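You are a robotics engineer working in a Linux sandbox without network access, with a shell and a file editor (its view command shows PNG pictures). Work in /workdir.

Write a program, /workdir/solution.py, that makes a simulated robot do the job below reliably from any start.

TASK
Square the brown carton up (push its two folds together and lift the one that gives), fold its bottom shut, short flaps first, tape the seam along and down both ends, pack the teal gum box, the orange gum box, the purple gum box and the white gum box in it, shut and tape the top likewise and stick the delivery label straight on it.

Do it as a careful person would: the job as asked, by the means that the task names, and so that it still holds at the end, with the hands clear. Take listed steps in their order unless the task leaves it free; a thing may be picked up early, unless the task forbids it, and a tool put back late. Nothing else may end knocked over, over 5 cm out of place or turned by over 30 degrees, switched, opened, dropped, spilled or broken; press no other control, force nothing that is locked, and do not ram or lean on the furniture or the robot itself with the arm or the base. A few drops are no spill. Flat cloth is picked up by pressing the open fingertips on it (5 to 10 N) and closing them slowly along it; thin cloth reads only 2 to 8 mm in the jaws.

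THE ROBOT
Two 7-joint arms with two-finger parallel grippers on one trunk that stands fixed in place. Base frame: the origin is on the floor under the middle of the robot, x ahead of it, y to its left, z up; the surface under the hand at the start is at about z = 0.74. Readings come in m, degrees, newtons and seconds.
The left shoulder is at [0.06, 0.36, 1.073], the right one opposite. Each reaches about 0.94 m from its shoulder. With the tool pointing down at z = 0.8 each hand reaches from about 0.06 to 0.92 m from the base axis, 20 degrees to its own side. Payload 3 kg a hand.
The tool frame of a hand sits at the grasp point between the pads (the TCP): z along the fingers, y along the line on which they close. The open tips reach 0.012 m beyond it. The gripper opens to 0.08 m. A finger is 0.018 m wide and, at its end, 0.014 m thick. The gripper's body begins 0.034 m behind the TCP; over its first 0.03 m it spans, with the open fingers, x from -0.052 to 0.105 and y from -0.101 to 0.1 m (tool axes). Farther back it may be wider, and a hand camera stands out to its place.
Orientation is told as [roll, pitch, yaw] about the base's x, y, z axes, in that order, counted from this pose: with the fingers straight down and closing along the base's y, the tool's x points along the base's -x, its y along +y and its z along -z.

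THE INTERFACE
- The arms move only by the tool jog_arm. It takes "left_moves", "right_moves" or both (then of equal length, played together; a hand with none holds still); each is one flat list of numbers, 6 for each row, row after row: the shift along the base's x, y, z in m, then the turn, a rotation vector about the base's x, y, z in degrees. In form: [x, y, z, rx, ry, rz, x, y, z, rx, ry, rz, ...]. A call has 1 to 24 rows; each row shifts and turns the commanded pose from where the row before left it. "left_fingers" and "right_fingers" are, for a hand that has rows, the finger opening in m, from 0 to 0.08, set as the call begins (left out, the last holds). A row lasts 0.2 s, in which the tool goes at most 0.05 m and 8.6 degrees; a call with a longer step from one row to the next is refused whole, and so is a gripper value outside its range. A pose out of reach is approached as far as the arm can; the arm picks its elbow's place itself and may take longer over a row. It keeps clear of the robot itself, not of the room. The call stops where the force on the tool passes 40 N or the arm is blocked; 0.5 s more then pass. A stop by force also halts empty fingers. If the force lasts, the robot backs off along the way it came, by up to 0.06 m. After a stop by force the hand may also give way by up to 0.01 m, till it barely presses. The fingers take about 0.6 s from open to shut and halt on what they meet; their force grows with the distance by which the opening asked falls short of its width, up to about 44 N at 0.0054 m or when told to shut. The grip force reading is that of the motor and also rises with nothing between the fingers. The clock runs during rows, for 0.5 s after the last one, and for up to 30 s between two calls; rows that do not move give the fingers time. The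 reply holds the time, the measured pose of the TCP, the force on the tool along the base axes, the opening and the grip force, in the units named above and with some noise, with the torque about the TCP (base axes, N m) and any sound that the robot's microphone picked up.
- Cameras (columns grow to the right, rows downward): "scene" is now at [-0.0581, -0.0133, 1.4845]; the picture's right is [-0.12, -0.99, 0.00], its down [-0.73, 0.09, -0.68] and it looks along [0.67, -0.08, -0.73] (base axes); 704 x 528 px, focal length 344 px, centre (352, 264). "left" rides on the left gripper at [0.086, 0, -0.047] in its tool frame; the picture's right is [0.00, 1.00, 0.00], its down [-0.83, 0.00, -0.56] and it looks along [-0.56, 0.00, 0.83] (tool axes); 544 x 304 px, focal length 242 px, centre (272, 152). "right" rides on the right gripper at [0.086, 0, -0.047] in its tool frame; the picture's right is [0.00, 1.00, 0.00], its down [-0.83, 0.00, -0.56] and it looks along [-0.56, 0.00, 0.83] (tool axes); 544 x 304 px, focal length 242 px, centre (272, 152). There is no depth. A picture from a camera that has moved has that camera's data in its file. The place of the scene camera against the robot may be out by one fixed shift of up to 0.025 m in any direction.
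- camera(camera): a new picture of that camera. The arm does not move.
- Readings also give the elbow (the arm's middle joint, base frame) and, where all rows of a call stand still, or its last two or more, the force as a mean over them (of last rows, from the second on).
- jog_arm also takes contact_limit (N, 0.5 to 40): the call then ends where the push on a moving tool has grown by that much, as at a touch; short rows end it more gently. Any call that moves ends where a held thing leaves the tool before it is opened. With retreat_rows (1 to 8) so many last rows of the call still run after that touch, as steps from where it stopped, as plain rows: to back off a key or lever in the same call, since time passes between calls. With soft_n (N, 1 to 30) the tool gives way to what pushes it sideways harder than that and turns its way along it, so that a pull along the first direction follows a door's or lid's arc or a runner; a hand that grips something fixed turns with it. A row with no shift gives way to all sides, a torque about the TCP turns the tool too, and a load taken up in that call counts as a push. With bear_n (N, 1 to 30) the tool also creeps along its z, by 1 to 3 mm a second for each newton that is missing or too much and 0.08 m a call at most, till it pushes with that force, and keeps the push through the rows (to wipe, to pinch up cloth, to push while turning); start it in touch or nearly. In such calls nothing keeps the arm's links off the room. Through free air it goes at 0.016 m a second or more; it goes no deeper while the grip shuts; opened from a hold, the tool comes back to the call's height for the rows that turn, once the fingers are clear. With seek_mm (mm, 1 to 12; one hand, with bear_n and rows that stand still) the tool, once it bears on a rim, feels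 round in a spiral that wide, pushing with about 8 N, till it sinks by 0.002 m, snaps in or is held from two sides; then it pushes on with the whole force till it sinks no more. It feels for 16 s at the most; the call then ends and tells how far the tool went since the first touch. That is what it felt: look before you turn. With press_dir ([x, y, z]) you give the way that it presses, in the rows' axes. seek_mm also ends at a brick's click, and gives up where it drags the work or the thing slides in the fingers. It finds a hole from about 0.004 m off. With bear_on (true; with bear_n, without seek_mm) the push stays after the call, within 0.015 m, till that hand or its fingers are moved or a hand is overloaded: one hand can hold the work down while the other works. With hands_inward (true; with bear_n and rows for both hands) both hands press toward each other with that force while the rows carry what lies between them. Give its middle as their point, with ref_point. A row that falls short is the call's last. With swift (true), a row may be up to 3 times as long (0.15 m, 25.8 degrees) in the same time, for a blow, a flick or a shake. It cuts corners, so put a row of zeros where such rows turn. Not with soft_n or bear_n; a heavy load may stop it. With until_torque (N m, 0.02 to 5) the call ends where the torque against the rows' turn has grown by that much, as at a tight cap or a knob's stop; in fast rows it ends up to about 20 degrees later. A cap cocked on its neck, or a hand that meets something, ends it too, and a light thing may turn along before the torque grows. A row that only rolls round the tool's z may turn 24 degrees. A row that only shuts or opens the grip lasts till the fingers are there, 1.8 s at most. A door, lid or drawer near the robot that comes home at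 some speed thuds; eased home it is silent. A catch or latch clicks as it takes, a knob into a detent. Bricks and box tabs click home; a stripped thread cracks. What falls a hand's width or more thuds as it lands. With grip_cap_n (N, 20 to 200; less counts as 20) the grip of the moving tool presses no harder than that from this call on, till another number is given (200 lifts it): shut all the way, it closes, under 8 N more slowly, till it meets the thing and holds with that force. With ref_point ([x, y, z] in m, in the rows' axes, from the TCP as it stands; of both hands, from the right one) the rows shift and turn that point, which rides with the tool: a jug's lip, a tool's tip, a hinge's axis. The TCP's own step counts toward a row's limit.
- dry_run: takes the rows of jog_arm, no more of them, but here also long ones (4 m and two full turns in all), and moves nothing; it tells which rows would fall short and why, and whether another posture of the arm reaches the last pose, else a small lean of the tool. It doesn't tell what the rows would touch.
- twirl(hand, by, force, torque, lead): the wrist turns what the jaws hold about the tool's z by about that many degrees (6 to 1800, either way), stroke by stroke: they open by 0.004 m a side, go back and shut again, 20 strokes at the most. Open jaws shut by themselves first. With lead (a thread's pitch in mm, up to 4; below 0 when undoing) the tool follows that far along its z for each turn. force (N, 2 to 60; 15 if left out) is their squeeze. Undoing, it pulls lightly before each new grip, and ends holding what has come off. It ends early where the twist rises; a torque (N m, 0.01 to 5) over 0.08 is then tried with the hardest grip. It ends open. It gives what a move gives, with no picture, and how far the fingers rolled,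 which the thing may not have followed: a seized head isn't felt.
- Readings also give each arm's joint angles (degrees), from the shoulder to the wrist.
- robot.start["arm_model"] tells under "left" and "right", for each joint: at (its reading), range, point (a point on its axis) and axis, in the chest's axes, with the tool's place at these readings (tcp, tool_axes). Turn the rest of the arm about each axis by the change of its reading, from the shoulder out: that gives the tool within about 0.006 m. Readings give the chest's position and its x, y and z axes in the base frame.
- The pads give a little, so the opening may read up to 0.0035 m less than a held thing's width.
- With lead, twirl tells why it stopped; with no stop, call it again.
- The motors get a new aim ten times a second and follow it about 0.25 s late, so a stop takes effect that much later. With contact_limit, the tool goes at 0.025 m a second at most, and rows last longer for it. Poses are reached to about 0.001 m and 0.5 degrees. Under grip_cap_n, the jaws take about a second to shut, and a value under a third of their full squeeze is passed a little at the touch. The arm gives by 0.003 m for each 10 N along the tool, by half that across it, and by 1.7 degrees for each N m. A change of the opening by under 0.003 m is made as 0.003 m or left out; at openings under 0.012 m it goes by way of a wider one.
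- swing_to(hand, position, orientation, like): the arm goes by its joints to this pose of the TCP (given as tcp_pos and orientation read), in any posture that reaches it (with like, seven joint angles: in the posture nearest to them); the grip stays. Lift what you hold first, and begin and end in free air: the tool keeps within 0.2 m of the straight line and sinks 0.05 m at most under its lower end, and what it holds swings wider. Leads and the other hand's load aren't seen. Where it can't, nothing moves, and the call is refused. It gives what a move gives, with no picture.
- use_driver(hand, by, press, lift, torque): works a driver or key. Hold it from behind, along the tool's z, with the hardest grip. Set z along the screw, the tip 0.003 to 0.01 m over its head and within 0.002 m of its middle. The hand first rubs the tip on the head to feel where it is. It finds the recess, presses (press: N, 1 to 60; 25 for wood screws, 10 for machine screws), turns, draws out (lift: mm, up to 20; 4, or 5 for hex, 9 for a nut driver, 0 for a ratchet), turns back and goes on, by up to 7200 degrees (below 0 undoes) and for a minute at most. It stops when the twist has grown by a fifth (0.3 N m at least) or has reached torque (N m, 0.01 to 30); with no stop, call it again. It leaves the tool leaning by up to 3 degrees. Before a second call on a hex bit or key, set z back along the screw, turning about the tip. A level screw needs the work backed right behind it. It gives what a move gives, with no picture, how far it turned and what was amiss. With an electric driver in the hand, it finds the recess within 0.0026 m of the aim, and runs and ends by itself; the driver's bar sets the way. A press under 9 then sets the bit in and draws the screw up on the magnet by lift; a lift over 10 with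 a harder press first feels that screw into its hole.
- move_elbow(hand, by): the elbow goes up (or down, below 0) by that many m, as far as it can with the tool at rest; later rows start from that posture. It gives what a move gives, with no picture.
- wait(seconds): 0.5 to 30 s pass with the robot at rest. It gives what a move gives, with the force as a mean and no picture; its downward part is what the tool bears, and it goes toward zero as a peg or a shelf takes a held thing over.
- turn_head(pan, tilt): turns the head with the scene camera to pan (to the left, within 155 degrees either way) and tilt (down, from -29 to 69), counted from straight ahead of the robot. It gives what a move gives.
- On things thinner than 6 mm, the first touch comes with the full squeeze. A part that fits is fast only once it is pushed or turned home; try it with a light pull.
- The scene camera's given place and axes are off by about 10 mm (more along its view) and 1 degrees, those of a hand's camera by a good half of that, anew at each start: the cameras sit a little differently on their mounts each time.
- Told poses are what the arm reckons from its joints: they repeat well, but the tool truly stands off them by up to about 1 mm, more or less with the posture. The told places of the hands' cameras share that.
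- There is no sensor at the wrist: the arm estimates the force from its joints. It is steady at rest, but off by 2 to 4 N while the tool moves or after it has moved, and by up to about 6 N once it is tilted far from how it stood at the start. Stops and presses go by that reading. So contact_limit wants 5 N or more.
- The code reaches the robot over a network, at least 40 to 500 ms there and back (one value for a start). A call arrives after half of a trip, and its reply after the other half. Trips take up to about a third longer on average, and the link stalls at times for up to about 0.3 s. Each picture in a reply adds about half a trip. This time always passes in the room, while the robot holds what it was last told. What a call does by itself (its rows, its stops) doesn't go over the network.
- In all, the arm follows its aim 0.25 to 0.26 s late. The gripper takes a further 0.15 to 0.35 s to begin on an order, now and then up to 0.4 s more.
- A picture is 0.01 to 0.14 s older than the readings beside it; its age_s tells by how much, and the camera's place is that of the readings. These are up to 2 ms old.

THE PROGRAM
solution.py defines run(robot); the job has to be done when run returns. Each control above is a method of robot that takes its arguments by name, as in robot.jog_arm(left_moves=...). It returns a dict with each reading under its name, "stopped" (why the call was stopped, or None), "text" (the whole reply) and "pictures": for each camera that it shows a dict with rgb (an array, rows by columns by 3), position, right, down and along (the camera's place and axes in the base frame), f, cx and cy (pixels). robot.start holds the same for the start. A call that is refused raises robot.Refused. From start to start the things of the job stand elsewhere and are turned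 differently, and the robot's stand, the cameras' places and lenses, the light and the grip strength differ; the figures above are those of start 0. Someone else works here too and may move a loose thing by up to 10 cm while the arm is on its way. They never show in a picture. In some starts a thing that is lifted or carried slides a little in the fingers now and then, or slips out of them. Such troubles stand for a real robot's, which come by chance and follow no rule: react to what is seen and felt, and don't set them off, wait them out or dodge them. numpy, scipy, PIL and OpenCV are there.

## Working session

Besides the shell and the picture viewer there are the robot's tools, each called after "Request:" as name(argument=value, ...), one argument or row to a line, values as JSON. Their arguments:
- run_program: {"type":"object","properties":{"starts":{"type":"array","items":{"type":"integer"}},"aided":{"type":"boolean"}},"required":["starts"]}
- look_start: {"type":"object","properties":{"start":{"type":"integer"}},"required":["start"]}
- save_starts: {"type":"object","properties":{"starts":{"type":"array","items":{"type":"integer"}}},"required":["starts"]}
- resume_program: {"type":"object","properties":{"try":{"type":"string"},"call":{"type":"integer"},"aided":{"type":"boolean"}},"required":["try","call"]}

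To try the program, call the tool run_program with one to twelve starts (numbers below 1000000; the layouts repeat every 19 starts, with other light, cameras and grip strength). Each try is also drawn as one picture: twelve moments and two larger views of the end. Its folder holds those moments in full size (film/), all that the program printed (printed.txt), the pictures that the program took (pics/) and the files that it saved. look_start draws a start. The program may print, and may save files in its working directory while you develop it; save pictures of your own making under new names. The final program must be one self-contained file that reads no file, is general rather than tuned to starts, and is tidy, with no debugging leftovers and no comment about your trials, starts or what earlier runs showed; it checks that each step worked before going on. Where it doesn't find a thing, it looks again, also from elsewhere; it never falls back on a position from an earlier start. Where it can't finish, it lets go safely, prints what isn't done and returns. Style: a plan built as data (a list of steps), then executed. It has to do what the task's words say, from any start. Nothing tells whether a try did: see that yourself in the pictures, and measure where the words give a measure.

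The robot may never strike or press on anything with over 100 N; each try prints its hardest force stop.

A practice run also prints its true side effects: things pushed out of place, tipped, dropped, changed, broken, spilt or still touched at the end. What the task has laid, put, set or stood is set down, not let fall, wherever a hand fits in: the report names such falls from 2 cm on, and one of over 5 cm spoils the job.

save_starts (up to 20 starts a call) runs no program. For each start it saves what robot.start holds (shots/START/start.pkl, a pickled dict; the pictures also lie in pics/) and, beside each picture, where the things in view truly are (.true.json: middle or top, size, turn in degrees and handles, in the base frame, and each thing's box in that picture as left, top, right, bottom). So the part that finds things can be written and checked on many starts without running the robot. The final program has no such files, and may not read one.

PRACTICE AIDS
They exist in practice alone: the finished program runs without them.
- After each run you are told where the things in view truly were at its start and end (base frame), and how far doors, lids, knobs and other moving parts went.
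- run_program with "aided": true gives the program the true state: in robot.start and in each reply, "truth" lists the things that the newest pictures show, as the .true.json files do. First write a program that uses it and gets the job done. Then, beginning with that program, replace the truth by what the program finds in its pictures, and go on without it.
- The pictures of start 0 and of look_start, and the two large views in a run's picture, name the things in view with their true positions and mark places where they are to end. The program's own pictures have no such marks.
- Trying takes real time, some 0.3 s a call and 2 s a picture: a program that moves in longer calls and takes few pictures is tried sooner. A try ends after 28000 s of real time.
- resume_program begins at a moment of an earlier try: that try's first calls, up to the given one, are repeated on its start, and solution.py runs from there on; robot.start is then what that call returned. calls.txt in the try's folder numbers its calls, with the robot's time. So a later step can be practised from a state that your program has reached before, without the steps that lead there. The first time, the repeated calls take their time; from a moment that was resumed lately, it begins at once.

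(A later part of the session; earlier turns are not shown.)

View /workdir/v/m.png

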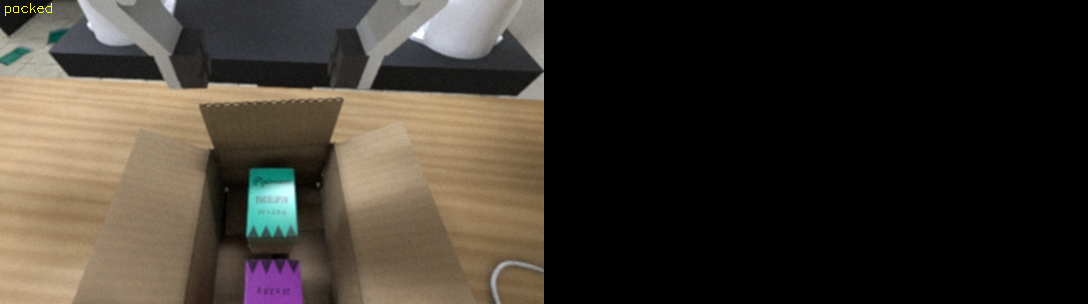

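```bash
cd /workdir; ls; ls dev; cat dev/base.py dev/e8.py
```

```text
__pycache__
dev
pics
runs
shots
solution.py
start0
v
L
base.py
e1.py
e10.py
e11.py
e12.py
e2.py
e3.py
e4.py
e5.py
e6.py
e7.py
e8.py
e9.py
fake.py
g1.py
g2.py
g3.py
g4.py
geo.py
kin.py
lay.py
mont.py
off.py
r10.py
r11.py
r12.py
r13.py
r14.py
r15.py
r16.py
r17.py
r18.py
r19.py
r20.py
r21.py
r22.py
r23.py
r24.py
r8.py
r9.py
s1.py
s2.py
s3.py
s4.py
t1.py
t2.py
t3.py
t4.py
t5.py
t6.py
import numpy as np, cv2, json, pickle
from scipy.spatial.transform import Rotation as Rot
R0 = np.diag([-1.0, 1.0, -1.0])
def A(*a): return np.array(a, float)
def rpy(r, p, y): return Rot.from_euler('xyz', [r, p, y], degrees=True).as_matrix() @ R0
def to_rpy(R): return Rot.from_matrix(R @ R0.T).as_euler('xyz', degrees=True)
def rot(axis, deg):
    axis = np.array(axis, float); return Rot.from_rotvec(axis / np.linalg.norm(axis) * np.radians(deg)).as_matrix()
def unit(v): v = np.array(v, float); return v / np.linalg.norm(v)
def frame(z, x):
    z = unit(z); x = unit(np.array(x, float) - z * np.dot(x, z)); return np.column_stack([x, np.cross(z, x), z])
np.set_printoptions(precision=4, suppress=True, linewidth=160)
def log(*a):
    with open('log.txt', 'a') as f: print(*a, file=f)
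class Bot:
    def __init__(s, robot):
        s.r = robot; s.last = robot.start; s.cmd = {h: s.pose(h) for h in ('left', 'right')}
    def pose(s, h):
        return np.array(s.last[h + '_tcp_pos']), rpy(*s.last[h + '_orientation'])
    def rows(s, h, pts, step=0.04, turn=7.5):
        p, R = s.cmd[h]; segs = []
        for q, Q in pts:
            q = p if q is None else np.array(q, float); Q = R if Q is None else Q
            rv = Rot.from_matrix(Q @ R.T).as_rotvec(degrees=True)
            n = max(1, int(np.ceil(max(np.linalg.norm(q - p) / step, np.linalg.norm(rv) / turn))))
            segs.append((np.r_[q - p, rv], n)); p, R = q, Q
        return segs
    def go(s, left=None, right=None, step=0.04, turn=7.5, lf=None, rf=None, hold=0, **kw):
        segs = {h: s.rows(h, pts if isinstance(pts, list) else [pts], step, turn) for h, pts in (('left', left), ('right', right)) if pts is not None}
        out = {h: [] for h in segs}
        for i in range(max(len(v) for v in segs.values())):
            n = max(v[i][1] for v in segs.values() if i < len(v))
            for h, v in segs.items():
                out[h] += [v[i][0] / n if i < len(v) else np.zeros(6)] * n
        for h in out: out[h] += [np.zeros(6)] * hold
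        N = len(next(iter(out.values())))
        for k in range(0, N, 24):
            a = {h + '_moves': [float(x) for x in np.ravel(v[k:k + 24])] for h, v in out.items()}
            if lf is not None: a['left_fingers'] = lf
            if rf is not None: a['right_fingers'] = rf
            s.last = s.r.jog_arm(**a, **kw)
            for h, v in out.items():
                p, R = s.cmd[h]
                for r in v[k:k + 24]: p = p + r[:3]; R = Rot.from_rotvec(r[3:], degrees=True).as_matrix() @ R
                s.cmd[h] = (p, R)
                if 'bear_n' in kw or 'soft_n' in kw or (h + ' hand out of reach') in s.last['text']: s.cmd[h] = s.pose(h)
            for l in s.last['text'].split('\n'):
                if 'out of reach' in l or 'sound' in l: log('  !', l[:200])
            if s.last['stopped']:
                for h in out: s.cmd[h] = s.pose(h)
                if 'changed by as much' not in s.last['stopped']: log('STOPPED', s.last['stopped'][:110])
                break
        return s.last
    def show(s, tag=''):
        L = s.last
        log(tag, 't=%.0f' % L['time'], *['| %s %s e=%s F=%s w=%.0f' % (h[0], np.round(np.array(L[h + '_tcp_pos']) * 1000).astype(int).tolist(), np.round((np.array(L[h + '_tcp_pos']) - s.cmd[h][0]) * 1000).astype(int).tolist(), np.round(L[h + '_contact_force']).astype(int).tolist(), L[h + '_opening'] * 1000) for h in ('left', 'right')])
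    def pic(s, cam, name=None):
        r = s.r.camera(camera=cam); P = r['pictures'][cam]
        s.truth = r.get('truth')
        if name: pickle.dump((P, s.truth), open(name + '.pkl', 'wb')); cv2.imwrite(name + '.png', P['rgb'][..., ::-1])
        return P
def cam_pose(eye, target, up=(0, 0, 1), flip=False):
    """tool pose that puts the hand camera at eye looking at target; image down is towards up (natural pose)"""
    al = unit(np.array(target, float) - eye); dn = unit(np.array(up, float) - al * np.dot(up, al))
    if flip: dn = -dn
    C = np.column_stack([np.cross(dn, al), dn, al])
    T = np.column_stack([[0, 1, 0], [-0.8272, 0, -0.5619], [-0.5619, 0, 0.8272]])
    R = Rot.from_matrix(C @ T.T).as_matrix()
    return np.array(eye, float) - R @ A(0.086, 0, -0.047), R
Z = A(0, 0, 1)
def truth(b, cams=('scene',), name=None, quiet=False):
    T = {}
    for c in cams:
        b.pic(c, name and name + '_' + c)
        for t in b.truth or []: T[t['name']] = t
    if not quiet:
        s = []
        for n, t in T.items():
            if 'carton' in n:
                n = n.replace('brown carton', '').strip() or 'C'
                n = ''.join(w[0] for w in n.split())
                s.append('%s=%s' % (n, t['now']) if 'now' in t else '%s%s yaw %s tilt %s' % (n, t.get('centre', t.get('top')), t.get('yaw'), t.get('tilt')))
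        log('   T', name or '', ' '.join(sorted(s)))
    return T
def dirn(a): return A(np.cos(np.radians(a)), np.sin(np.radians(a)), 0)
def lean(out, t):
    """camera outward, wrist leaning outward by t"""
    t = np.radians(t); return frame(-Z*np.cos(t) - out*np.sin(t), out)
def at(pt, R, tip=(-0.009, 0, 0.012)): return (pt - R @ np.array(tip), R)
def split(h, R):
    ax = np.cross(-Z, R[:, 2]); s = np.linalg.norm(ax); tilt = ax / s * np.arctan2(s, -R[2, 2]) if s > 1e-6 else np.zeros(3)
    U = Rot.from_rotvec(-tilt).as_matrix() @ R
    yaw = np.degrees(np.arctan2(-U[1, 0], -U[0, 0])); mid = 60 if h == 'right' else -60
    return tilt, (yaw - mid + 180) % 360 - 180 + mid
def via(b, h, goal, n=6):
    (p, R), (q, Q) = b.cmd[h], goal; (t0, y0), (t1, y1) = split(h, R), split(h, Q)
    return [(p + (q - p)*f, Rot.from_rotvec(t0 + (t1 - t0)*f).as_matrix() @ rpy(0, 0, y0 + (y1 - y0)*f)) for f in np.arange(1, n + 1)/n]
def fly(b, left=None, right=None, **kw):
    return b.go(left=left and via(b, 'left', left), right=right and via(b, 'right', right), step=0.049, turn=8.5, **kw)
def up(pose, dz): return (pose[0] + Z*dz, pose[1])
def turned(pose, pivot, Q, to=None): return ((pivot if to is None else to) + Q @ (pose[0] - pivot), Q @ pose[1])
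def square(b, c, ex):
    L = lambda x, z, t=15: at(c + ex*x + Z*z, lean(-ex, t))
    Rr = lambda x, z, t=15: at(c + ex*x + Z*z, lean(ex, t))
    def arc(th, r=0.0, dx=0.0, t=15):
        a = np.radians(th); return Rr(0.095 + dx + (0.125 - r)*np.cos(a), 0.0045 + (0.125 - r)*np.sin(a), t)
    fly(b, left=L(-0.11, 0.15), right=Rr(0.235, 0.15), lf=0.05, rf=0.05)
    b.go(left=L(-0.11, 0.025), right=Rr(0.235, 0.025))
    b.go(left=L(-0.11, 0.0048), right=Rr(0.235, 0.0087), step=0.005)
    b.go(left=L(-0.089, 0.0048), right=Rr(0.215, 0.0087), step=0.004); b.show()
    b.go(right=[arc(th, 0.003, -0.003) for th in (8, 14, 20)], step=0.005); b.show('20')
    b.go(right=[arc(th, 0.003, -0.003) for th in (30, 40)], step=0.008); b.show('40')
    b.go(right=[arc(th, 0.002, -0.003) for th in (50, 60, 70)], left=[L(-0.09, 0.0062, 21), L(-0.09, 0.0078, 27), L(-0.09, 0.009, 32)], step=0.008)
    b.go(right=[arc(th, r, -0.002) for th, r in ((76, 0.004), (82, 0.007))], step=0.008); b.show('82')
    b.go(left=[L(-0.11, 0.012, 32), L(-0.22, 0.10, 32)], step=0.02)
    for th, r in ((90, 0.006), (100, 0.005), (110, 0.004), (120, 0.003), (130, 0.002), (135, 0.002), (130, 0.002), (120, 0.002), (110, 0.002), (100, 0.002), (90, 0.002)):
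        b.go(right=arc(th, r, -0.002), step=0.008, hold=2); b.show('th=%d' % th)

    b.go(right=arc(90, -0.05), step=0.01)
    return truth(b, ('scene',), 'sq')
def roll(b, u0, grip, centre, u1, to, sign, r0, half=0.099):
    """hug the end walls at grip, turn by 90 deg about u"""
    H = {h: turned(at(grip + u0*s*half, lean(u0*s, 45)), grip, rot(u0, -sign*r0)) for h, s in (('left', 1), ('right', -1))}
    off = lambda P, u, d, dz=0: dict(left=(P['left'][0] + u*d + Z*dz, P['left'][1]), right=(P['right'][0] - u*d + Z*dz, P['right'][1]))
    fly(b, **off(H, u0, 0.04, 0.12), lf=0.04, rf=0.04); b.go(**off(H, u0, 0.02)); b.show('beside')
    b.go(**off(H, u0, -0.004), step=0.005, hold=2); b.show('hug')
    H = off(H, u0, -0.004); yaw = np.degrees(np.arctan2(np.cross(u0, u1)[2], u0 @ u1))
    path = {h: [up(H[h], 0.02)] + [turned(H[h], centre, rot(Z, yaw*f) @ rot(u0, sign*90*f), centre + (to - centre)*f + Z*(0.02 + 0.03*np.sin(np.pi*f))) for f in np.arange(1, 13)/12] for h in H}
    b.go(**path, step=0.02, turn=6); b.show('turned')
    E = {h: up(path[h][-1], -0.02) for h in H}
    b.go(**E, step=0.005, hold=2); b.show('down'); truth(b, ('scene',), 'rolled')
    b.go(**off(E, u1, 0.03), step=0.01); b.go(**off(E, u1, 0.05, 0.12))
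def short_flaps(b, c, u, H, top=135):
    w = np.cross(Z, u)
    def P(s, al, rho, out=0.0):
        n = u*s; a = np.radians(al); t = np.radians(12)
        R = frame(-Z*np.cos(t) - n*np.sin(t), w); inward = -np.sign(R[:, 1] @ n)
        pt = c + n*(0.097 + out) + Z*(H - 0.004) + rho*(-n*np.sin(a) + Z*np.cos(a)) + 0.002*(n*np.cos(a) + Z*np.sin(a))
        return at(pt, R, (0, inward*(0.054 if al < 78 else 0.040), 0.012))
    both = lambda L: dict(left=[P(1, *a) for a in L], right=[P(-1, *a) for a in L])
    fly(b, left=up(P(1, 0, 0.045, 0.025), 0.06), right=up(P(-1, 0, 0.045, 0.025), 0.06), lf=0.08, rf=0.08)
    b.go(**both([(0, 0.045, 0.025)])); b.show('short')
    for L in ([(0, 0.045), (15, 0.045), (30, 0.044), (45, 0.042)], [(60, 0.040), (75, 0.038), (90, 0.024)], [(105, 0.025), (120, 0.026)], [(top, 0.028)]):
        b.go(**both(L), step=0.008, hold=2); b.show('short %d' % L[-1][0]); truth(b, ('scene', 'left'), 's%d' % L[-1][0])
    b.go(**both([(110, 0.025), (80, 0.025)]), step=0.006); b.go(left=up(b.cmd['left'], 0.1), right=up(b.cmd['right'], 0.1))
    truth(b, ('scene', 'left', 'right'), 'short')
def long_flaps(b, c, u, H):
    w = np.cross(Z, u)
    def P(s, al, rho, out=0.0):
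        n = w*s; a = np.radians(al)
        return at(c + n*(0.0645 + out) + Z*H + rho*(-n*np.sin(a) + Z*np.cos(a)) + 0.002*(n*np.cos(a) + Z*np.sin(a)), lean(n, 40), (-0.009 if al < 50 else 0.009, 0, 0.012))
    both = lambda L: dict(left=[P(1, *a) for a in L], right=[P(-1, *a) for a in L])
    fly(b, left=up(P(1, 0, 0.045, 0.04), 0.09), right=up(P(-1, 0, 0.045, 0.04), 0.09), lf=0.05, rf=0.05)
    b.go(**both([(0, 0.045, 0.02)])); b.show('long')
    for L in ([(0, 0.045), (15, 0.045), (30, 0.044), (45, 0.042)], [(60, 0.026), (75, 0.026)], [(92, 0.026)]):
        b.go(**both(L), step=0.008, hold=2); b.show('long %d' % L[-1][0]); truth(b, ('scene', 'left'), 'l%d' % L[-1][0])
    b.go(**both([(60, 0.03), (30, 0.04, 0.02)]), step=0.008); b.go(left=up(b.cmd['left'], 0.1), right=up(b.cmd['right'], 0.1))
    truth(b, ('scene', 'left', 'right'), 'long')
WORK = A(0.48, -0.16, 0.74); U = dirn(40)
```

```bash
cd /workdir/dev; cat e9.py e11.py e12.py s1.py
```

```text
def gun_R(d, lean_):
    """gun axes, travelling along d, handle leaning along d by lean_"""
    gz = np.cross(Z, d); gx = rot(gz, lean_) @ -Z
    return np.column_stack([gx, np.cross(gz, gx), gz])
ROLLER = A(0.1415, -0.0505, 0.0); GRIP = A(-0.045, -0.0186, 0.0); GT = lean(A(-1,0,0), 0)
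def gtool(rc, Rg): return (rc + Rg @ (GRIP - ROLLER), Rg @ GT)
def hug(b, u0, grip, Q, to, r0=0, ln=60, half=0.099, lift=0.03):
    """hug the end walls at grip, turn by rotvec Q about grip, which goes to `to`"""
    H = {h: turned(at(grip + u0*s*half, lean(-u0*s, -ln), (0.009, 0, 0.012)), grip, rot(u0, -r0)) for h, s in (('left', 1), ('right', -1))}
    off = lambda P, u, d, dz=0: dict(left=(P['left'][0] + u*d + Z*dz, P['left'][1]), right=(P['right'][0] - u*d + Z*dz, P['right'][1]))
    fly(b, **off(H, u0, 0.04, 0.12), lf=0.04, rf=0.04); b.go(**off(H, u0, 0.02)); b.show('beside')
    b.go(**off(H, u0, -0.004), step=0.005, hold=2); b.show('hug')
    H = off(H, u0, -0.004); M = lambda f: Q(f)
    path = {h: [up(H[h], 0.015)] + [turned(H[h], grip, M(f), grip + (to - grip)*f + Z*(0.015 + lift*np.sin(np.pi*f))) for f in np.arange(1, 13)/12] for h in H}
    b.go(**path, step=0.02, turn=8); b.show('turned')
    E = {h: up(path[h][-1], -0.015) for h in H}; u1 = M(1) @ u0
    b.go(**E, step=0.005, hold=2); b.show('down')
    b.go(**off(E, u1, 0.03), step=0.01); b.go(**off(E, u1, 0.06, 0.1)); b.go(**{h: (None, rot(u1, -90) @ E[h][1]) for h in E}); truth(b, ('scene',), 'hugged')
def hold_pose(c, d, H, s, t=15):
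    return at(c + d*s + Z*H, lean(d, t))
def tape_path(c, d, H, s0=-0.099, s1=0.099, drop=0.05, l0=-25, l1=52):
    r = 0.012; P = []
    for z in (-drop, -drop/2, 0): P.append((s0 - r, z, l0, A(1, 0)))
    for a in (30, 60, 90): P.append((s0 - r*np.cos(np.radians(a)), r*np.sin(np.radians(a)), l0, A(np.cos(np.radians(a)), -np.sin(np.radians(a)))))
    for f in np.arange(1, 11)/10: P.append((s0 + (s1 - s0)*f, r, l0 + (l1 - l0)*max(0, (f - 0.3)/0.7), A(0, -1)))
    for a in (30, 60, 90): P.append((s1 + r*np.sin(np.radians(a)), r*np.cos(np.radians(a)), l1, A(-np.sin(np.radians(a)), -np.cos(np.radians(a)))))
    for z in (-drop/2, -drop): P.append((s1 + r, z, l1, A(-1, 0)))
    return lambda i, press=(0.004, 0.003): gtool(c + d*(P[i][0] + P[i][3][0]*press[0]) + Z*(H + P[i][1] + P[i][3][1]*press[1]), gun_R(d, P[i][2]))
def carry(b, c0, u0, c1, u1, H):
    def P(c, u, dz=0):
        w = np.cross(Z, u); return (c + w*0.0645 + Z*(H + 0.045 + dz), frame(-Z, u))
    fly(b, left=P(c0, u0, 0.08), lf=0.04, right=(A(0.45, -0.42, 1.1), rpy(0,0,0))); b.go(left=P(c0, u0), step=0.02); b.go(left=P(c0, u0), lf=0.0, hold=4); b.show('pinch')
    b.go(left=P(c0, u0, 0.025), step=0.01); fly(b, left=P(c1, u1, 0.025)); b.go(left=P(c1, u1), step=0.006, hold=2)
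    b.go(left=P(c1, u1), lf=0.04, hold=3); b.go(left=P(c1, u1, 0.08)); truth(b, ('scene', 'left'), 'carried')
def short_pose(c, u, H, s, al, rho, out=0.0, t=12, tilt=14):
    w = np.cross(Z, u); n = u*s; a = np.radians(al); t = np.radians(t)
    R = rot(u, tilt) @ frame(-Z*np.cos(t) - n*np.sin(t), w); inward = -np.sign(R[:, 1] @ n)
    pt = c + n*(0.097 + out) + Z*(H - 0.004) + rho*(-n*np.sin(a) + Z*np.cos(a)) + 0.002*(n*np.cos(a) + Z*np.sin(a))
    return at(pt, R, (0, inward*(0.054 if al < 78 else 0.040), 0.012))
def long_pose(c, u, H, s, al, rho, out=0.0, t=55, along=0.0):
    n = np.cross(Z, u)*s; a = np.radians(al)
    return at(c + u*along + n*(0.0645 + out) + Z*H + rho*(-n*np.sin(a) + Z*np.cos(a)) + 0.002*(n*np.cos(a) + Z*np.sin(a)), lean(n, t), (-0.009 if al < 90 - t else 0.009, 0, 0.012))
def short_over(b, c, u, H):
    P = lambda *a: short_pose(c, u, H, *a)
    both = lambda L: dict(left=[P(1, *a) for a in L], right=[P(-1, *a) for a in L])
    fly(b, left=up(P(1, 0, 0.045, 0.025), 0.06), right=up(P(-1, 0, 0.045, 0.025), 0.06), lf=0.08, rf=0.08)
    b.go(**both([(0, 0.045, 0.025)]))
    b.go(**both([(0, 0.045), (15, 0.045), (30, 0.044), (45, 0.042), (60, 0.040), (75, 0.038), (90, 0.024), (105, 0.025), (120, 0.026), (135, 0.028), (145, 0.029, 0, 6), (153, 0.03, 0, 0)]), step=0.008, hold=2)
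    b.show('over'); truth(b); b.r.wait(seconds=7)
    b.go(**both([(140, 0.028), (110, 0.025), (80, 0.025)]), step=0.006); b.go(left=up(b.cmd['left'], 0.1), right=up(b.cmd['right'], 0.1))
    return truth(b, ('scene',), 'short')
def long_fold(b, c, u, H, t=40):
    Q = lambda s, *a: long_pose(c, u, H, s, *a[:2], a[2] if len(a) > 2 else 0, t)
    both = lambda L: dict(left=[Q(1, *a) for a in L], right=[Q(-1, *a) for a in L])
    fly(b, left=up(Q(1, 0, 0.045, 0.04), 0.09), right=up(Q(-1, 0, 0.045, 0.04), 0.09), lf=0.05, rf=0.05)
    b.go(**both([(0, 0.045, 0.02)])); b.show('long')
    for L in ([(0, 0.045), (15, 0.045)], [(30, 0.044), (45, 0.042)], [(60, 0.030), (75, 0.028)], [(92, 0.028)]):
        b.go(**both(L), step=0.008, hold=2); b.show('long %d' % L[-1][0]); truth(b, ('scene',), 'l%d' % L[-1][0])
    b.r.wait(seconds=7); b.last = b.r.wait(seconds=0.5); b.show('dwelt')
    b.go(**both([(75, 0.028), (60, 0.03), (40, 0.04, 0.01)]), step=0.008); b.go(left=up(b.cmd['left'], 0.1), right=up(b.cmd['right'], 0.1))
    return truth(b, ('scene', 'left', 'right'), 'long')
def take_gun(b, T):
    g = [t for n, t in T.items() if 'tape' in n][0]; log(g)
    Rg = rot(Z, g['yaw']); c = A(*g['centre']); c[2] = 0.769
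    P = (c + Rg @ GRIP, Rg @ GT)
    fly(b, right=up(P, 0.12), rf=0.06); b.go(right=P, step=0.02); b.go(right=P, rf=0.0, hold=4); b.show('gun')
    b.go(right=up(P, 0.25), step=0.03); b.show('lifted')
    return P
def take_gun(b):
    fly(b, right=cam_pose(A(0.62,-0.5,1.05), A(0.62,-0.5,0.74), up=(1,0,0)))
    g = truth(b, ('right',), quiet=True)['red tape gun']; log(g['centre'], g['yaw'])
    Rg = rot(Z, g['yaw']); c = A(*g['centre']); c[2] = 0.769
    P = (c + Rg @ GRIP, Rg @ GT)
    fly(b, right=up(P, 0.12), rf=0.06); b.go(right=P, step=0.02); b.go(right=P, rf=0.0, hold=4); b.show('gun')
    b.go(right=up(P, 0.25), step=0.03); b.show('lifted')
    return P
def G(c, d, H, s, z, ln): return gtool(c + d*s + Z*(H + z), gun_R(d, ln))
def gshow(b, d, tag):
    L = b.last; F = A(*L['right_contact_force']); T = A(*L['right_wrist_torque'])
    log(tag, 't=%.0f Fd=%.1f Fz=%.1f tq=%.2f w=%.1f | lF=%s' % (L['time'], F @ d, F[2], T @ np.cross(Z, d), L['right_opening']*1e3, np.round(L['left_contact_force']).astype(int).tolist()))
def tipped(pt, R):
    """pose whose lowest fingertip edge lies at pt"""
    return at(pt, R, (-0.009*np.sign(R[2, 0]), 0, 0.012))
def feel(b, hand, pose, x, limit, sense, goal, stiffness, stride=0.004):
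    b.go(**{hand: pose(x)}, step=0.01, hold=3); zero = sense()
    while True:
        felt = sense() - zero
        if felt > 0.88*goal: return x
        x += np.clip((goal - felt)/stiffness, 0.001, stride)
        if x > limit: raise RuntimeError('nothing felt')
        b.go(**{hand: pose(x)}, step=0.004, hold=2)
def tape(b, c, u, H):
    d = -u; w = np.cross(Z, u); g = lambda *a: G(c, d, H, *a)
    twist = lambda: -A(*b.last['right_wrist_torque']) @ w
    lift = lambda hand: lambda: b.last[hand + '_contact_force'][2]
    def st(tag, L, step=0.006, **k):
        b.go(right=[g(*a) for a in L], step=step, turn=5, hold=2, **k); gshow(b, d, tag)
    near = lambda z: tipped(c + d*0.07 + Z*(H - z), lean(d, 10))
    fly(b, left=near(-0.12), lf=0.046); b.go(left=near(-0.05)); b.go(left=near(-0.045), hold=2); zero = lift('left')()
    b.go(left=near(0.005), step=0.006, hold=2); b.show('held'); truth(b)
    fly(b, right=g(-0.15, 0.08, -4)); b.go(right=g(-0.135, -0.048, -4))
    s = feel(b, 'right', lambda s: g(s, -0.048, -4), -0.12, -0.09, twist, 0.8, 140); truth(b)
    shift = s + 0.104
    st('up', [(s, -0.003, -4)])
    st('hop', [(s - 0.002, 0.018, -4), (shift - 0.088, 0.018, -4)])
    z = -feel(b, 'right', lambda z: g(shift - 0.088, -z, -4), -0.018, 0.01, lift('right'), 10, 3000, 0.003); truth(b)
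    st('top', [(shift - 0.055, z, -4)])
    b.go(left=near(-0.08)); b.go(left=(b.cmd['left'][0] + w*0.17, None))
    st('top', [(shift + 0.03, z, 8)], 0.01); truth(b)
    far = lambda z: tipped(c + u*0.045 + w*0.048 + Z*(H - z), lean(w, 30))
    fly(b, left=far(-0.05), lf=0.06); feel(b, 'left', far, -0.008, 0.02, lift('left'), 18, 2200, 0.008)
    st('top', [(shift + 0.095, z, 5)], 0.008); st('edge', [(shift + 0.106, z, 5), (shift + 0.118, z - 0.006, 8)], 0.004); truth(b)
    st('lean', [(shift + 0.118, z - 0.012, l) for l in range(12, 48, 5)])
    s = -feel(b, 'right', lambda s: g(-s, z - 0.02, 47), -shift - 0.116, -shift - 0.085, lambda: -twist(), 0.62, 85)
    st('down', [(s, z - 0.06, 47)]); truth(b)
    for l in (40, 32):
        st('cut %d' % l, [(s + max(0, 40 - l)*0.00042, z - 0.06, l)]); truth(b)
    st('off', [(s + 0.025, z - 0.06, 34)]); b.go(left=far(-0.08), right=[g(s + 0.03, 0.06, 30)]); truth(b)
def home(b, out=(0, 0), hands=('left', 'right')):
    for h, s, o in (('left', 1, out[0]), ('right', -1, out[1])):
        if h in hands:
            b.last = b.r.swing_to(hand=h, position=[0.48, 0.28*s, 1.08], orientation=[0, 0, 0], like=[11 - o, -12, o, 132, -0.25*o, 54, 11]); b.cmd[h] = b.pose(h)
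```

```bash
cd /workdir/dev; cat s2.py s3.py s4.py r23.py r24.py e10.py
```

```text
def roll_over(b, axis, half, start, goal, first, lift, yaw=0.0, ln=64):
    """hug two opposite walls at `start`, roll a quarter turn about axis and set that point down at `goal`"""
    sides = (('left', 1), ('right', -1))
    H = {h: turned(at(start + axis*s*half, lean(-axis*s, -ln), (0.009, 0, 0.012)), start, rot(axis, -first)) for h, s in sides}
    off = lambda P, a, gap, dz=0: {h: (P[h][0] + a*s*gap + Z*dz, P[h][1]) for h, s in sides}
    fly(b, **off(H, axis, 0.04, 0.12), lf=0.04, rf=0.04); b.go(**off(H, axis, 0.02)); b.show('beside')
    H = off(H, axis, -0.004); b.go(**H, step=0.005, hold=2); b.show('hug')
    M = lambda f: rot(Z, yaw*f) @ rot(axis, 90*f)
    path = {h: [up(H[h], 0.015)] + [turned(H[h], start, M(f), start + (goal - start)*f + Z*(0.015 + lift*np.sin(np.pi*f))) for f in np.arange(1, 13)/12] for h in H}
    b.go(**path, step=0.02, turn=8); b.show('turned')
    E = {h: up(path[h][-1], -0.015) for h in H}; axis = M(1) @ axis
    b.go(**E, step=0.005, hold=2); b.show('down')
    b.go(**off(E, axis, 0.03), step=0.01); E = off(E, axis, 0.05, 0.1); b.go(**E); b.go(**{h: (None, rot(axis, first - 90) @ E[h][1]) for h in E}); b.show('out'); truth(b, ('scene',), 'hugged')
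def flip(b, c, u):
    w = np.cross(Z, u)
    roll_over(b, w, 0.0665, c + Z*0.1115, c + Z*0.099, 45, 0.04)
    roll_over(b, w, 0.0665, c - u*0.02 + Z*0.099, c + Z*0.0705, 55, 0.025)
def down(yaw): return rpy(0, 0, yaw)
def pick(b, h, c, yaw, high=0.13):
    yaw = (yaw + 90 + 90) % 180 - 90
    P = (A(c[0], c[1], 0.74 + 0.036), down(yaw)); f = h[0] + 'f'
    fly(b, **{h: up(P, high), f: 0.07}); b.go(**{h: P}, step=0.03); b.go(**{h: P, f: 0.0}, hold=4); b.show('picked'); b.go(**{h: up(P, high)})
def park(b, h, slot):
    P = (A(*slot, 0.74 + 0.037), down(0)); f = h[0] + 'f'
    fly(b, **{h: up(P, 0.13)}); b.go(**{h: up(P, 0.01)}); b.go(**{h: P}, step=0.005); b.go(**{h: P, f: 0.065}, hold=3); b.go(**{h: up(P, 0.13)})
def drag(b, c, yaw, c1, yaw1):
    P = lambda c, yaw, z: (c + dirn(yaw)*0.0625 + Z*(0.012 + z), down(yaw + 90))
    fly(b, right=P(c, yaw, 0.1), rf=0.08); b.go(right=P(c, yaw, 0.025))
    z = -feel(b, 'right', lambda z: P(c, yaw, -z), -0.018, 0.005, lambda: b.last['right_contact_force'][2], 12, 3000)
    b.go(right=[P(c + (c1 - c)*f, yaw + (yaw1 - yaw)*f, z) for f in np.arange(1, 7)/6], step=0.015, turn=5, hold=2); b.show('dragged')
    b.go(right=P(c1, yaw1, 0.2)); return truth(b, ('scene', 'right'))
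def quick_square(b, c, ex):
    L = lambda x, z, t=15: at(c + ex*x + Z*z, lean(-ex, t))
    Rr = lambda x, z, t=15: at(c + ex*x + Z*z, lean(ex, t))
    def arc(th, r=0.0, dx=0.0, t=15):
        a = np.radians(th); return Rr(0.095 + dx + (0.125 - r)*np.cos(a), 0.0045 + (0.125 - r)*np.sin(a), t)
    fly(b, left=L(-0.11, 0.15), right=Rr(0.235, 0.15), lf=0.05, rf=0.05)
    b.go(left=L(-0.11, 0.025), right=Rr(0.235, 0.025))
    b.go(left=L(-0.11, 0.0048), right=Rr(0.235, 0.0087), step=0.005)
    b.go(left=L(-0.089, 0.0048), right=Rr(0.215, 0.0087), step=0.004); b.show('squeezed')
    b.go(right=[arc(th, 0.003, -0.003) for th in (8, 14, 20)], step=0.005); b.show('20')
    b.go(right=[arc(th, 0.003, -0.003) for th in (30, 40)], step=0.008)
    b.go(right=[arc(th, 0.002, -0.003) for th in (50, 60, 70)], left=[L(-0.09, 0.0062, 21), L(-0.09, 0.0078, 27), L(-0.09, 0.009, 32)], step=0.008)
    b.go(right=[arc(th, r, -0.002) for th, r in ((76, 0.004), (82, 0.007))], step=0.008); b.show('82')
    b.go(left=[L(-0.11, 0.012, 32), L(-0.22, 0.10, 32)], step=0.02)
    b.go(right=[arc(th, r, -0.002) for th, r in ((90, 0.006), (100, 0.005), (110, 0.004), (120, 0.003), (130, 0.002), (135, 0.002))], step=0.008, hold=2); b.show('146'); truth(b)
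    b.r.wait(seconds=6)
    b.go(right=[arc(th, 0.002, -0.002) for th in range(130, 85, -10)], step=0.008, hold=2)
    b.go(right=arc(90, -0.05), step=0.01)
    return truth(b, ('scene',), 'sq')
def hinge_pt(c, n, reach, H, al, rho, side):
    a = np.radians(al)
    return c + n*reach + Z*H + rho*(-n*np.sin(a) + Z*np.cos(a)) + side*(n*np.cos(a) + Z*np.sin(a))
def spread(b, c, u, H=0.098):
    w = np.cross(Z, u)
    P = lambda s, al, rho, gap=0.0: at(hinge_pt(c, w*s, 0.0645, H, al, rho, -0.002 - gap), lean(w*s, 22), (0.009, 0, 0.012))
    both = lambda L: dict(left=[P(1, *a) for a in L], right=[P(-1, *a) for a in L])
    fly(b, left=up(P(1, 0, 0.045, 0.016), 0.07), right=up(P(-1, 0, 0.045, 0.016), 0.07), lf=0.05, rf=0.05)
    b.go(**both([(0, 0.045, 0.016)]), step=0.02); b.show('in')
    b.go(**both([(a, 0.045) for a in (0, -15, -30, -45)]), step=0.008); b.show('45')
    b.go(**both([(a, 0.045) for a in (-60, -75, -90, -100)]), step=0.008, hold=2); b.show('100'); truth(b); b.r.wait(seconds=5)
    b.go(**both([(a, 0.045) for a in (-80, -60, -40)]), step=0.01); b.go(left=up(b.cmd['left'], 0.08), right=up(b.cmd['right'], 0.08)); truth(b, name='spread')
def pack(b, c, u, slot, s, z):
    P = (A(slot[0] - 0.01, slot[1], 0.74 + 0.037), down(0))
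    fly(b, left=up(P, 0.13), lf=0.07); b.go(left=P, step=0.03); b.go(left=P, lf=0.0, hold=4); b.go(left=up(P, 0.22))
    Q = lambda z: (c + u*s*0.036 + Z*z, frame(-Z, -u*s))
    fly(b, left=Q(0.24)); b.go(left=Q(0.12)); b.go(left=Q(z), step=0.008, hold=2); b.show('packed')
    b.go(left=Q(z), lf=0.052, hold=4); b.go(left=Q(0.24))
    T = truth(b, ('left', 'scene')); log([(n[:3], t['centre'], t['yaw'], t['tilt']) for n, t in T.items() if 'gum' in n and t['centre'][1] < 0.15])
def close_top(b, c, u, H=0.098):
    w = np.cross(Z, u); P = lambda *a: short_pose(c, u, H, *a, tilt=0)
    both = lambda L: dict(left=[P(1, *a) for a in L], right=[P(-1, *a) for a in L])
    fly(b, left=up(P(1, 0, 0.045, 0.02), 0.06), right=up(P(-1, 0, 0.045, 0.02), 0.06), lf=0.08, rf=0.08)
    b.go(**both([(0, 0.045, 0.02)])); b.show('short')
    b.go(**both([(0, 0.045), (15, 0.045), (30, 0.044), (45, 0.042), (60, 0.040), (75, 0.038), (90, 0.024), (100, 0.025)]), step=0.008, hold=2); b.show('in'); b.r.wait(seconds=6)
    b.go(**both([(90, 0.024), (60, 0.04), (40, 0.045)]), step=0.008); b.go(left=up(b.cmd['left'], 0.08), right=up(b.cmd['right'], 0.08)); truth(b, name='short')
S1 = A(0.48, -0.06, 0.74); WORK = A(0.53, 0.0, 0.74); U = dirn(5); Y = dirn(90)
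def run(robot):
    b = Bot(robot); T = {t['name']: t for t in robot.start['truth']}; home(b)
    for n, h, slot in (('purple', 'left', (0.375, 0.39)), ('teal', 'left', (0.47, 0.39)), ('white', 'left', (0.47, 0.29)), ('orange', 'right', (0.375, 0.29))):
        t = T[n + ' gum box']
        if h == 'right': fly(b, left=(A(0.45, 0.55, 1.1), down(0)))
        pick(b, h, t['centre'], t['yaw']); park(b, h, slot)
    fly(b, right=(A(0.48, -0.2, 1.0), down(0))); home(b)
    t = T['brown carton']; c = A(*t['centre'][:2], 0.74)
    t = drag(b, c, t['yaw'], A(0.48, -0.06, 0.74), -90)['brown carton']
    t = quick_square(b, A(*t['centre'][:2], 0.74), dirn(t['yaw']))['brown carton']
    c = A(*t['centre'][:2], 0.74); ya = t['yaw']; ex = dirn(ya); b.go(right=up(b.cmd['right'], 0.1), left=up(b.cmd['left'], 0.15)); home(b)
    roll_over(b, -ex, 0.099, c + Z*0.0665, S1 + Z*0.1115, 35, 0.03, -90 - ya, 60); home(b)
    short_over(b, S1, Y, 0.1595)
    carry(b, S1, Y, WORK, U, 0.1595); home(b)
    long_fold(b, WORK, U, 0.1595); home(b)
    P = take_gun(b)
    tape(b, WORK, U, 0.1615)
    fly(b, right=up(P, 0.25)); b.go(right=up(P, 0.02)); b.go(right=P, step=0.005, hold=2); b.go(right=P, rf=0.06, hold=3); b.go(right=up(P, 0.2)); home(b)
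    w = np.cross(Z, U)
    roll_over(b, w, 0.0665, WORK + Z*0.1115, WORK + Z*0.099, 45, 0.04)
    roll_over(b, w, 0.0665, WORK - U*0.028 + Z*0.099, WORK + Z*0.0785, 55, 0.025); home(b)
    truth(b, ('scene', 'left', 'right'), 'up')
def run(robot):
    b = Bot(robot); c = A(0.5335, 0, 0.74); u = dirn(4.4)
    spread(b, c, u); home(b); fly(b, right=(A(0.45, -0.42, 1.1), down(0)))
    for slot, s, z in (((0.375, 0.29), 1, 0.073), ((0.47, 0.29), -1, 0.073), ((0.375, 0.39), 1, 0.083), ((0.47, 0.39), -1, 0.083)):
        pack(b, c, u, slot, s, z)
    b.pic('left', 'packed'); home(b)
def short_pose(c, u, H, s, al, rho, out=0.0, t=12):
    w = np.cross(Z, u); n = u*s; a = np.radians(al); t = np.radians(t)
    R = frame(-Z*np.cos(t) - n*np.sin(t), w); inward = -np.sign(R[:, 1] @ n)
    pt = c + n*(0.097 + out) + Z*(H - 0.004) + rho*(-n*np.sin(a) + Z*np.cos(a)) + 0.002*(n*np.cos(a) + Z*np.sin(a))
    return at(pt, R, (0, inward*(0.054 if al < 78 else 0.040), 0.012))
def long_pose(c, u, H, s, al, rho, out=0.0, t=55, along=0.0):
    n = np.cross(Z, u)*s; a = np.radians(al)
    return at(c + u*along + n*(0.0645 + out) + Z*H + rho*(-n*np.sin(a) + Z*np.cos(a)) + 0.002*(n*np.cos(a) + Z*np.sin(a)), lean(n, t), (-0.009 if al < 90 - t else 0.009, 0, 0.012))
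def close(b, c, u, H):
    w = np.cross(Z, u); P = lambda *a: short_pose(c, u, H, *a)
    both = lambda L: dict(left=[P(1, *a) for a in L], right=[P(-1, *a) for a in L])
    fly(b, left=up(P(1, 0, 0.045, 0.02), 0.06), right=up(P(-1, 0, 0.045, 0.02), 0.06), lf=0.08, rf=0.08)
    b.go(**both([(0, 0.045, 0.02)])); b.show('short')
    F = [(0, 0.045), (15, 0.045), (30, 0.044), (45, 0.042), (60, 0.040), (75, 0.038), (90, 0.024), (102, 0.025)]
    b.go(**both(F), step=0.008, hold=2); b.show('in'); b.r.wait(seconds=7)
    b.go(**both([(90, 0.024), (60, 0.04), (40, 0.045)]), step=0.008); b.go(left=up(b.cmd['left'], 0.08), right=up(b.cmd['right'], 0.08)); truth(b, ('scene',))
    Q = lambda *a, **k: long_pose(c, u, H, *a, **k)
    hold = lambda z: at(c + w*0.018 + Z*(H + z), lean(w, 10), (0, 0, 0.012))
    fly(b, right=up(Q(-1, 0, 0.045, 0.06, along=-0.02), 0.1)); fly(b, left=hold(0.1)); b.show('over')
    b.go(left=hold(0.04), right=Q(-1, 0, 0.045, 0.02, along=-0.02), rf=0.06); b.go(left=hold(-0.006), step=0.008, hold=2); b.show('held'); truth(b, ('scene', 'left'), 'held')
    G = [(0, 0.045), (15, 0.045), (30, 0.044), (45, 0.040), (60, 0.034), (75, 0.03), (88, 0.028)]
    for k in (0, 2, 4): b.go(right=[Q(-1, *a, along=-0.02) for a in G[k + (k > 0):k + 3]], step=0.008, hold=2); b.show('flap2'); truth(b, ('scene', 'left'), 'flap2')
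    b.go(left=hold(0.1)); fly(b, left=up(Q(1, 0, 0.045, 0.05), 0.07), lf=0.06); b.go(left=Q(1, 0, 0.045, 0.02)); b.show('beside1')
    b.go(left=[Q(1, *a) for a in G], step=0.008, hold=2); b.show('flap1'); truth(b, ('scene', 'left'), 'flap1'); b.r.wait(seconds=7)
    b.go(left=[Q(1, *a) for a in G[-2:1:-1]], right=[Q(-1, *a, along=-0.02) for a in G[-2:1:-1]], step=0.008)
    b.go(left=up(Q(1, 0, 0.045, 0.03), 0.08), right=up(Q(-1, 0, 0.045, 0.03), 0.08)); b.show('off'); truth(b, ('scene', 'left', 'right'), 'closed')
```

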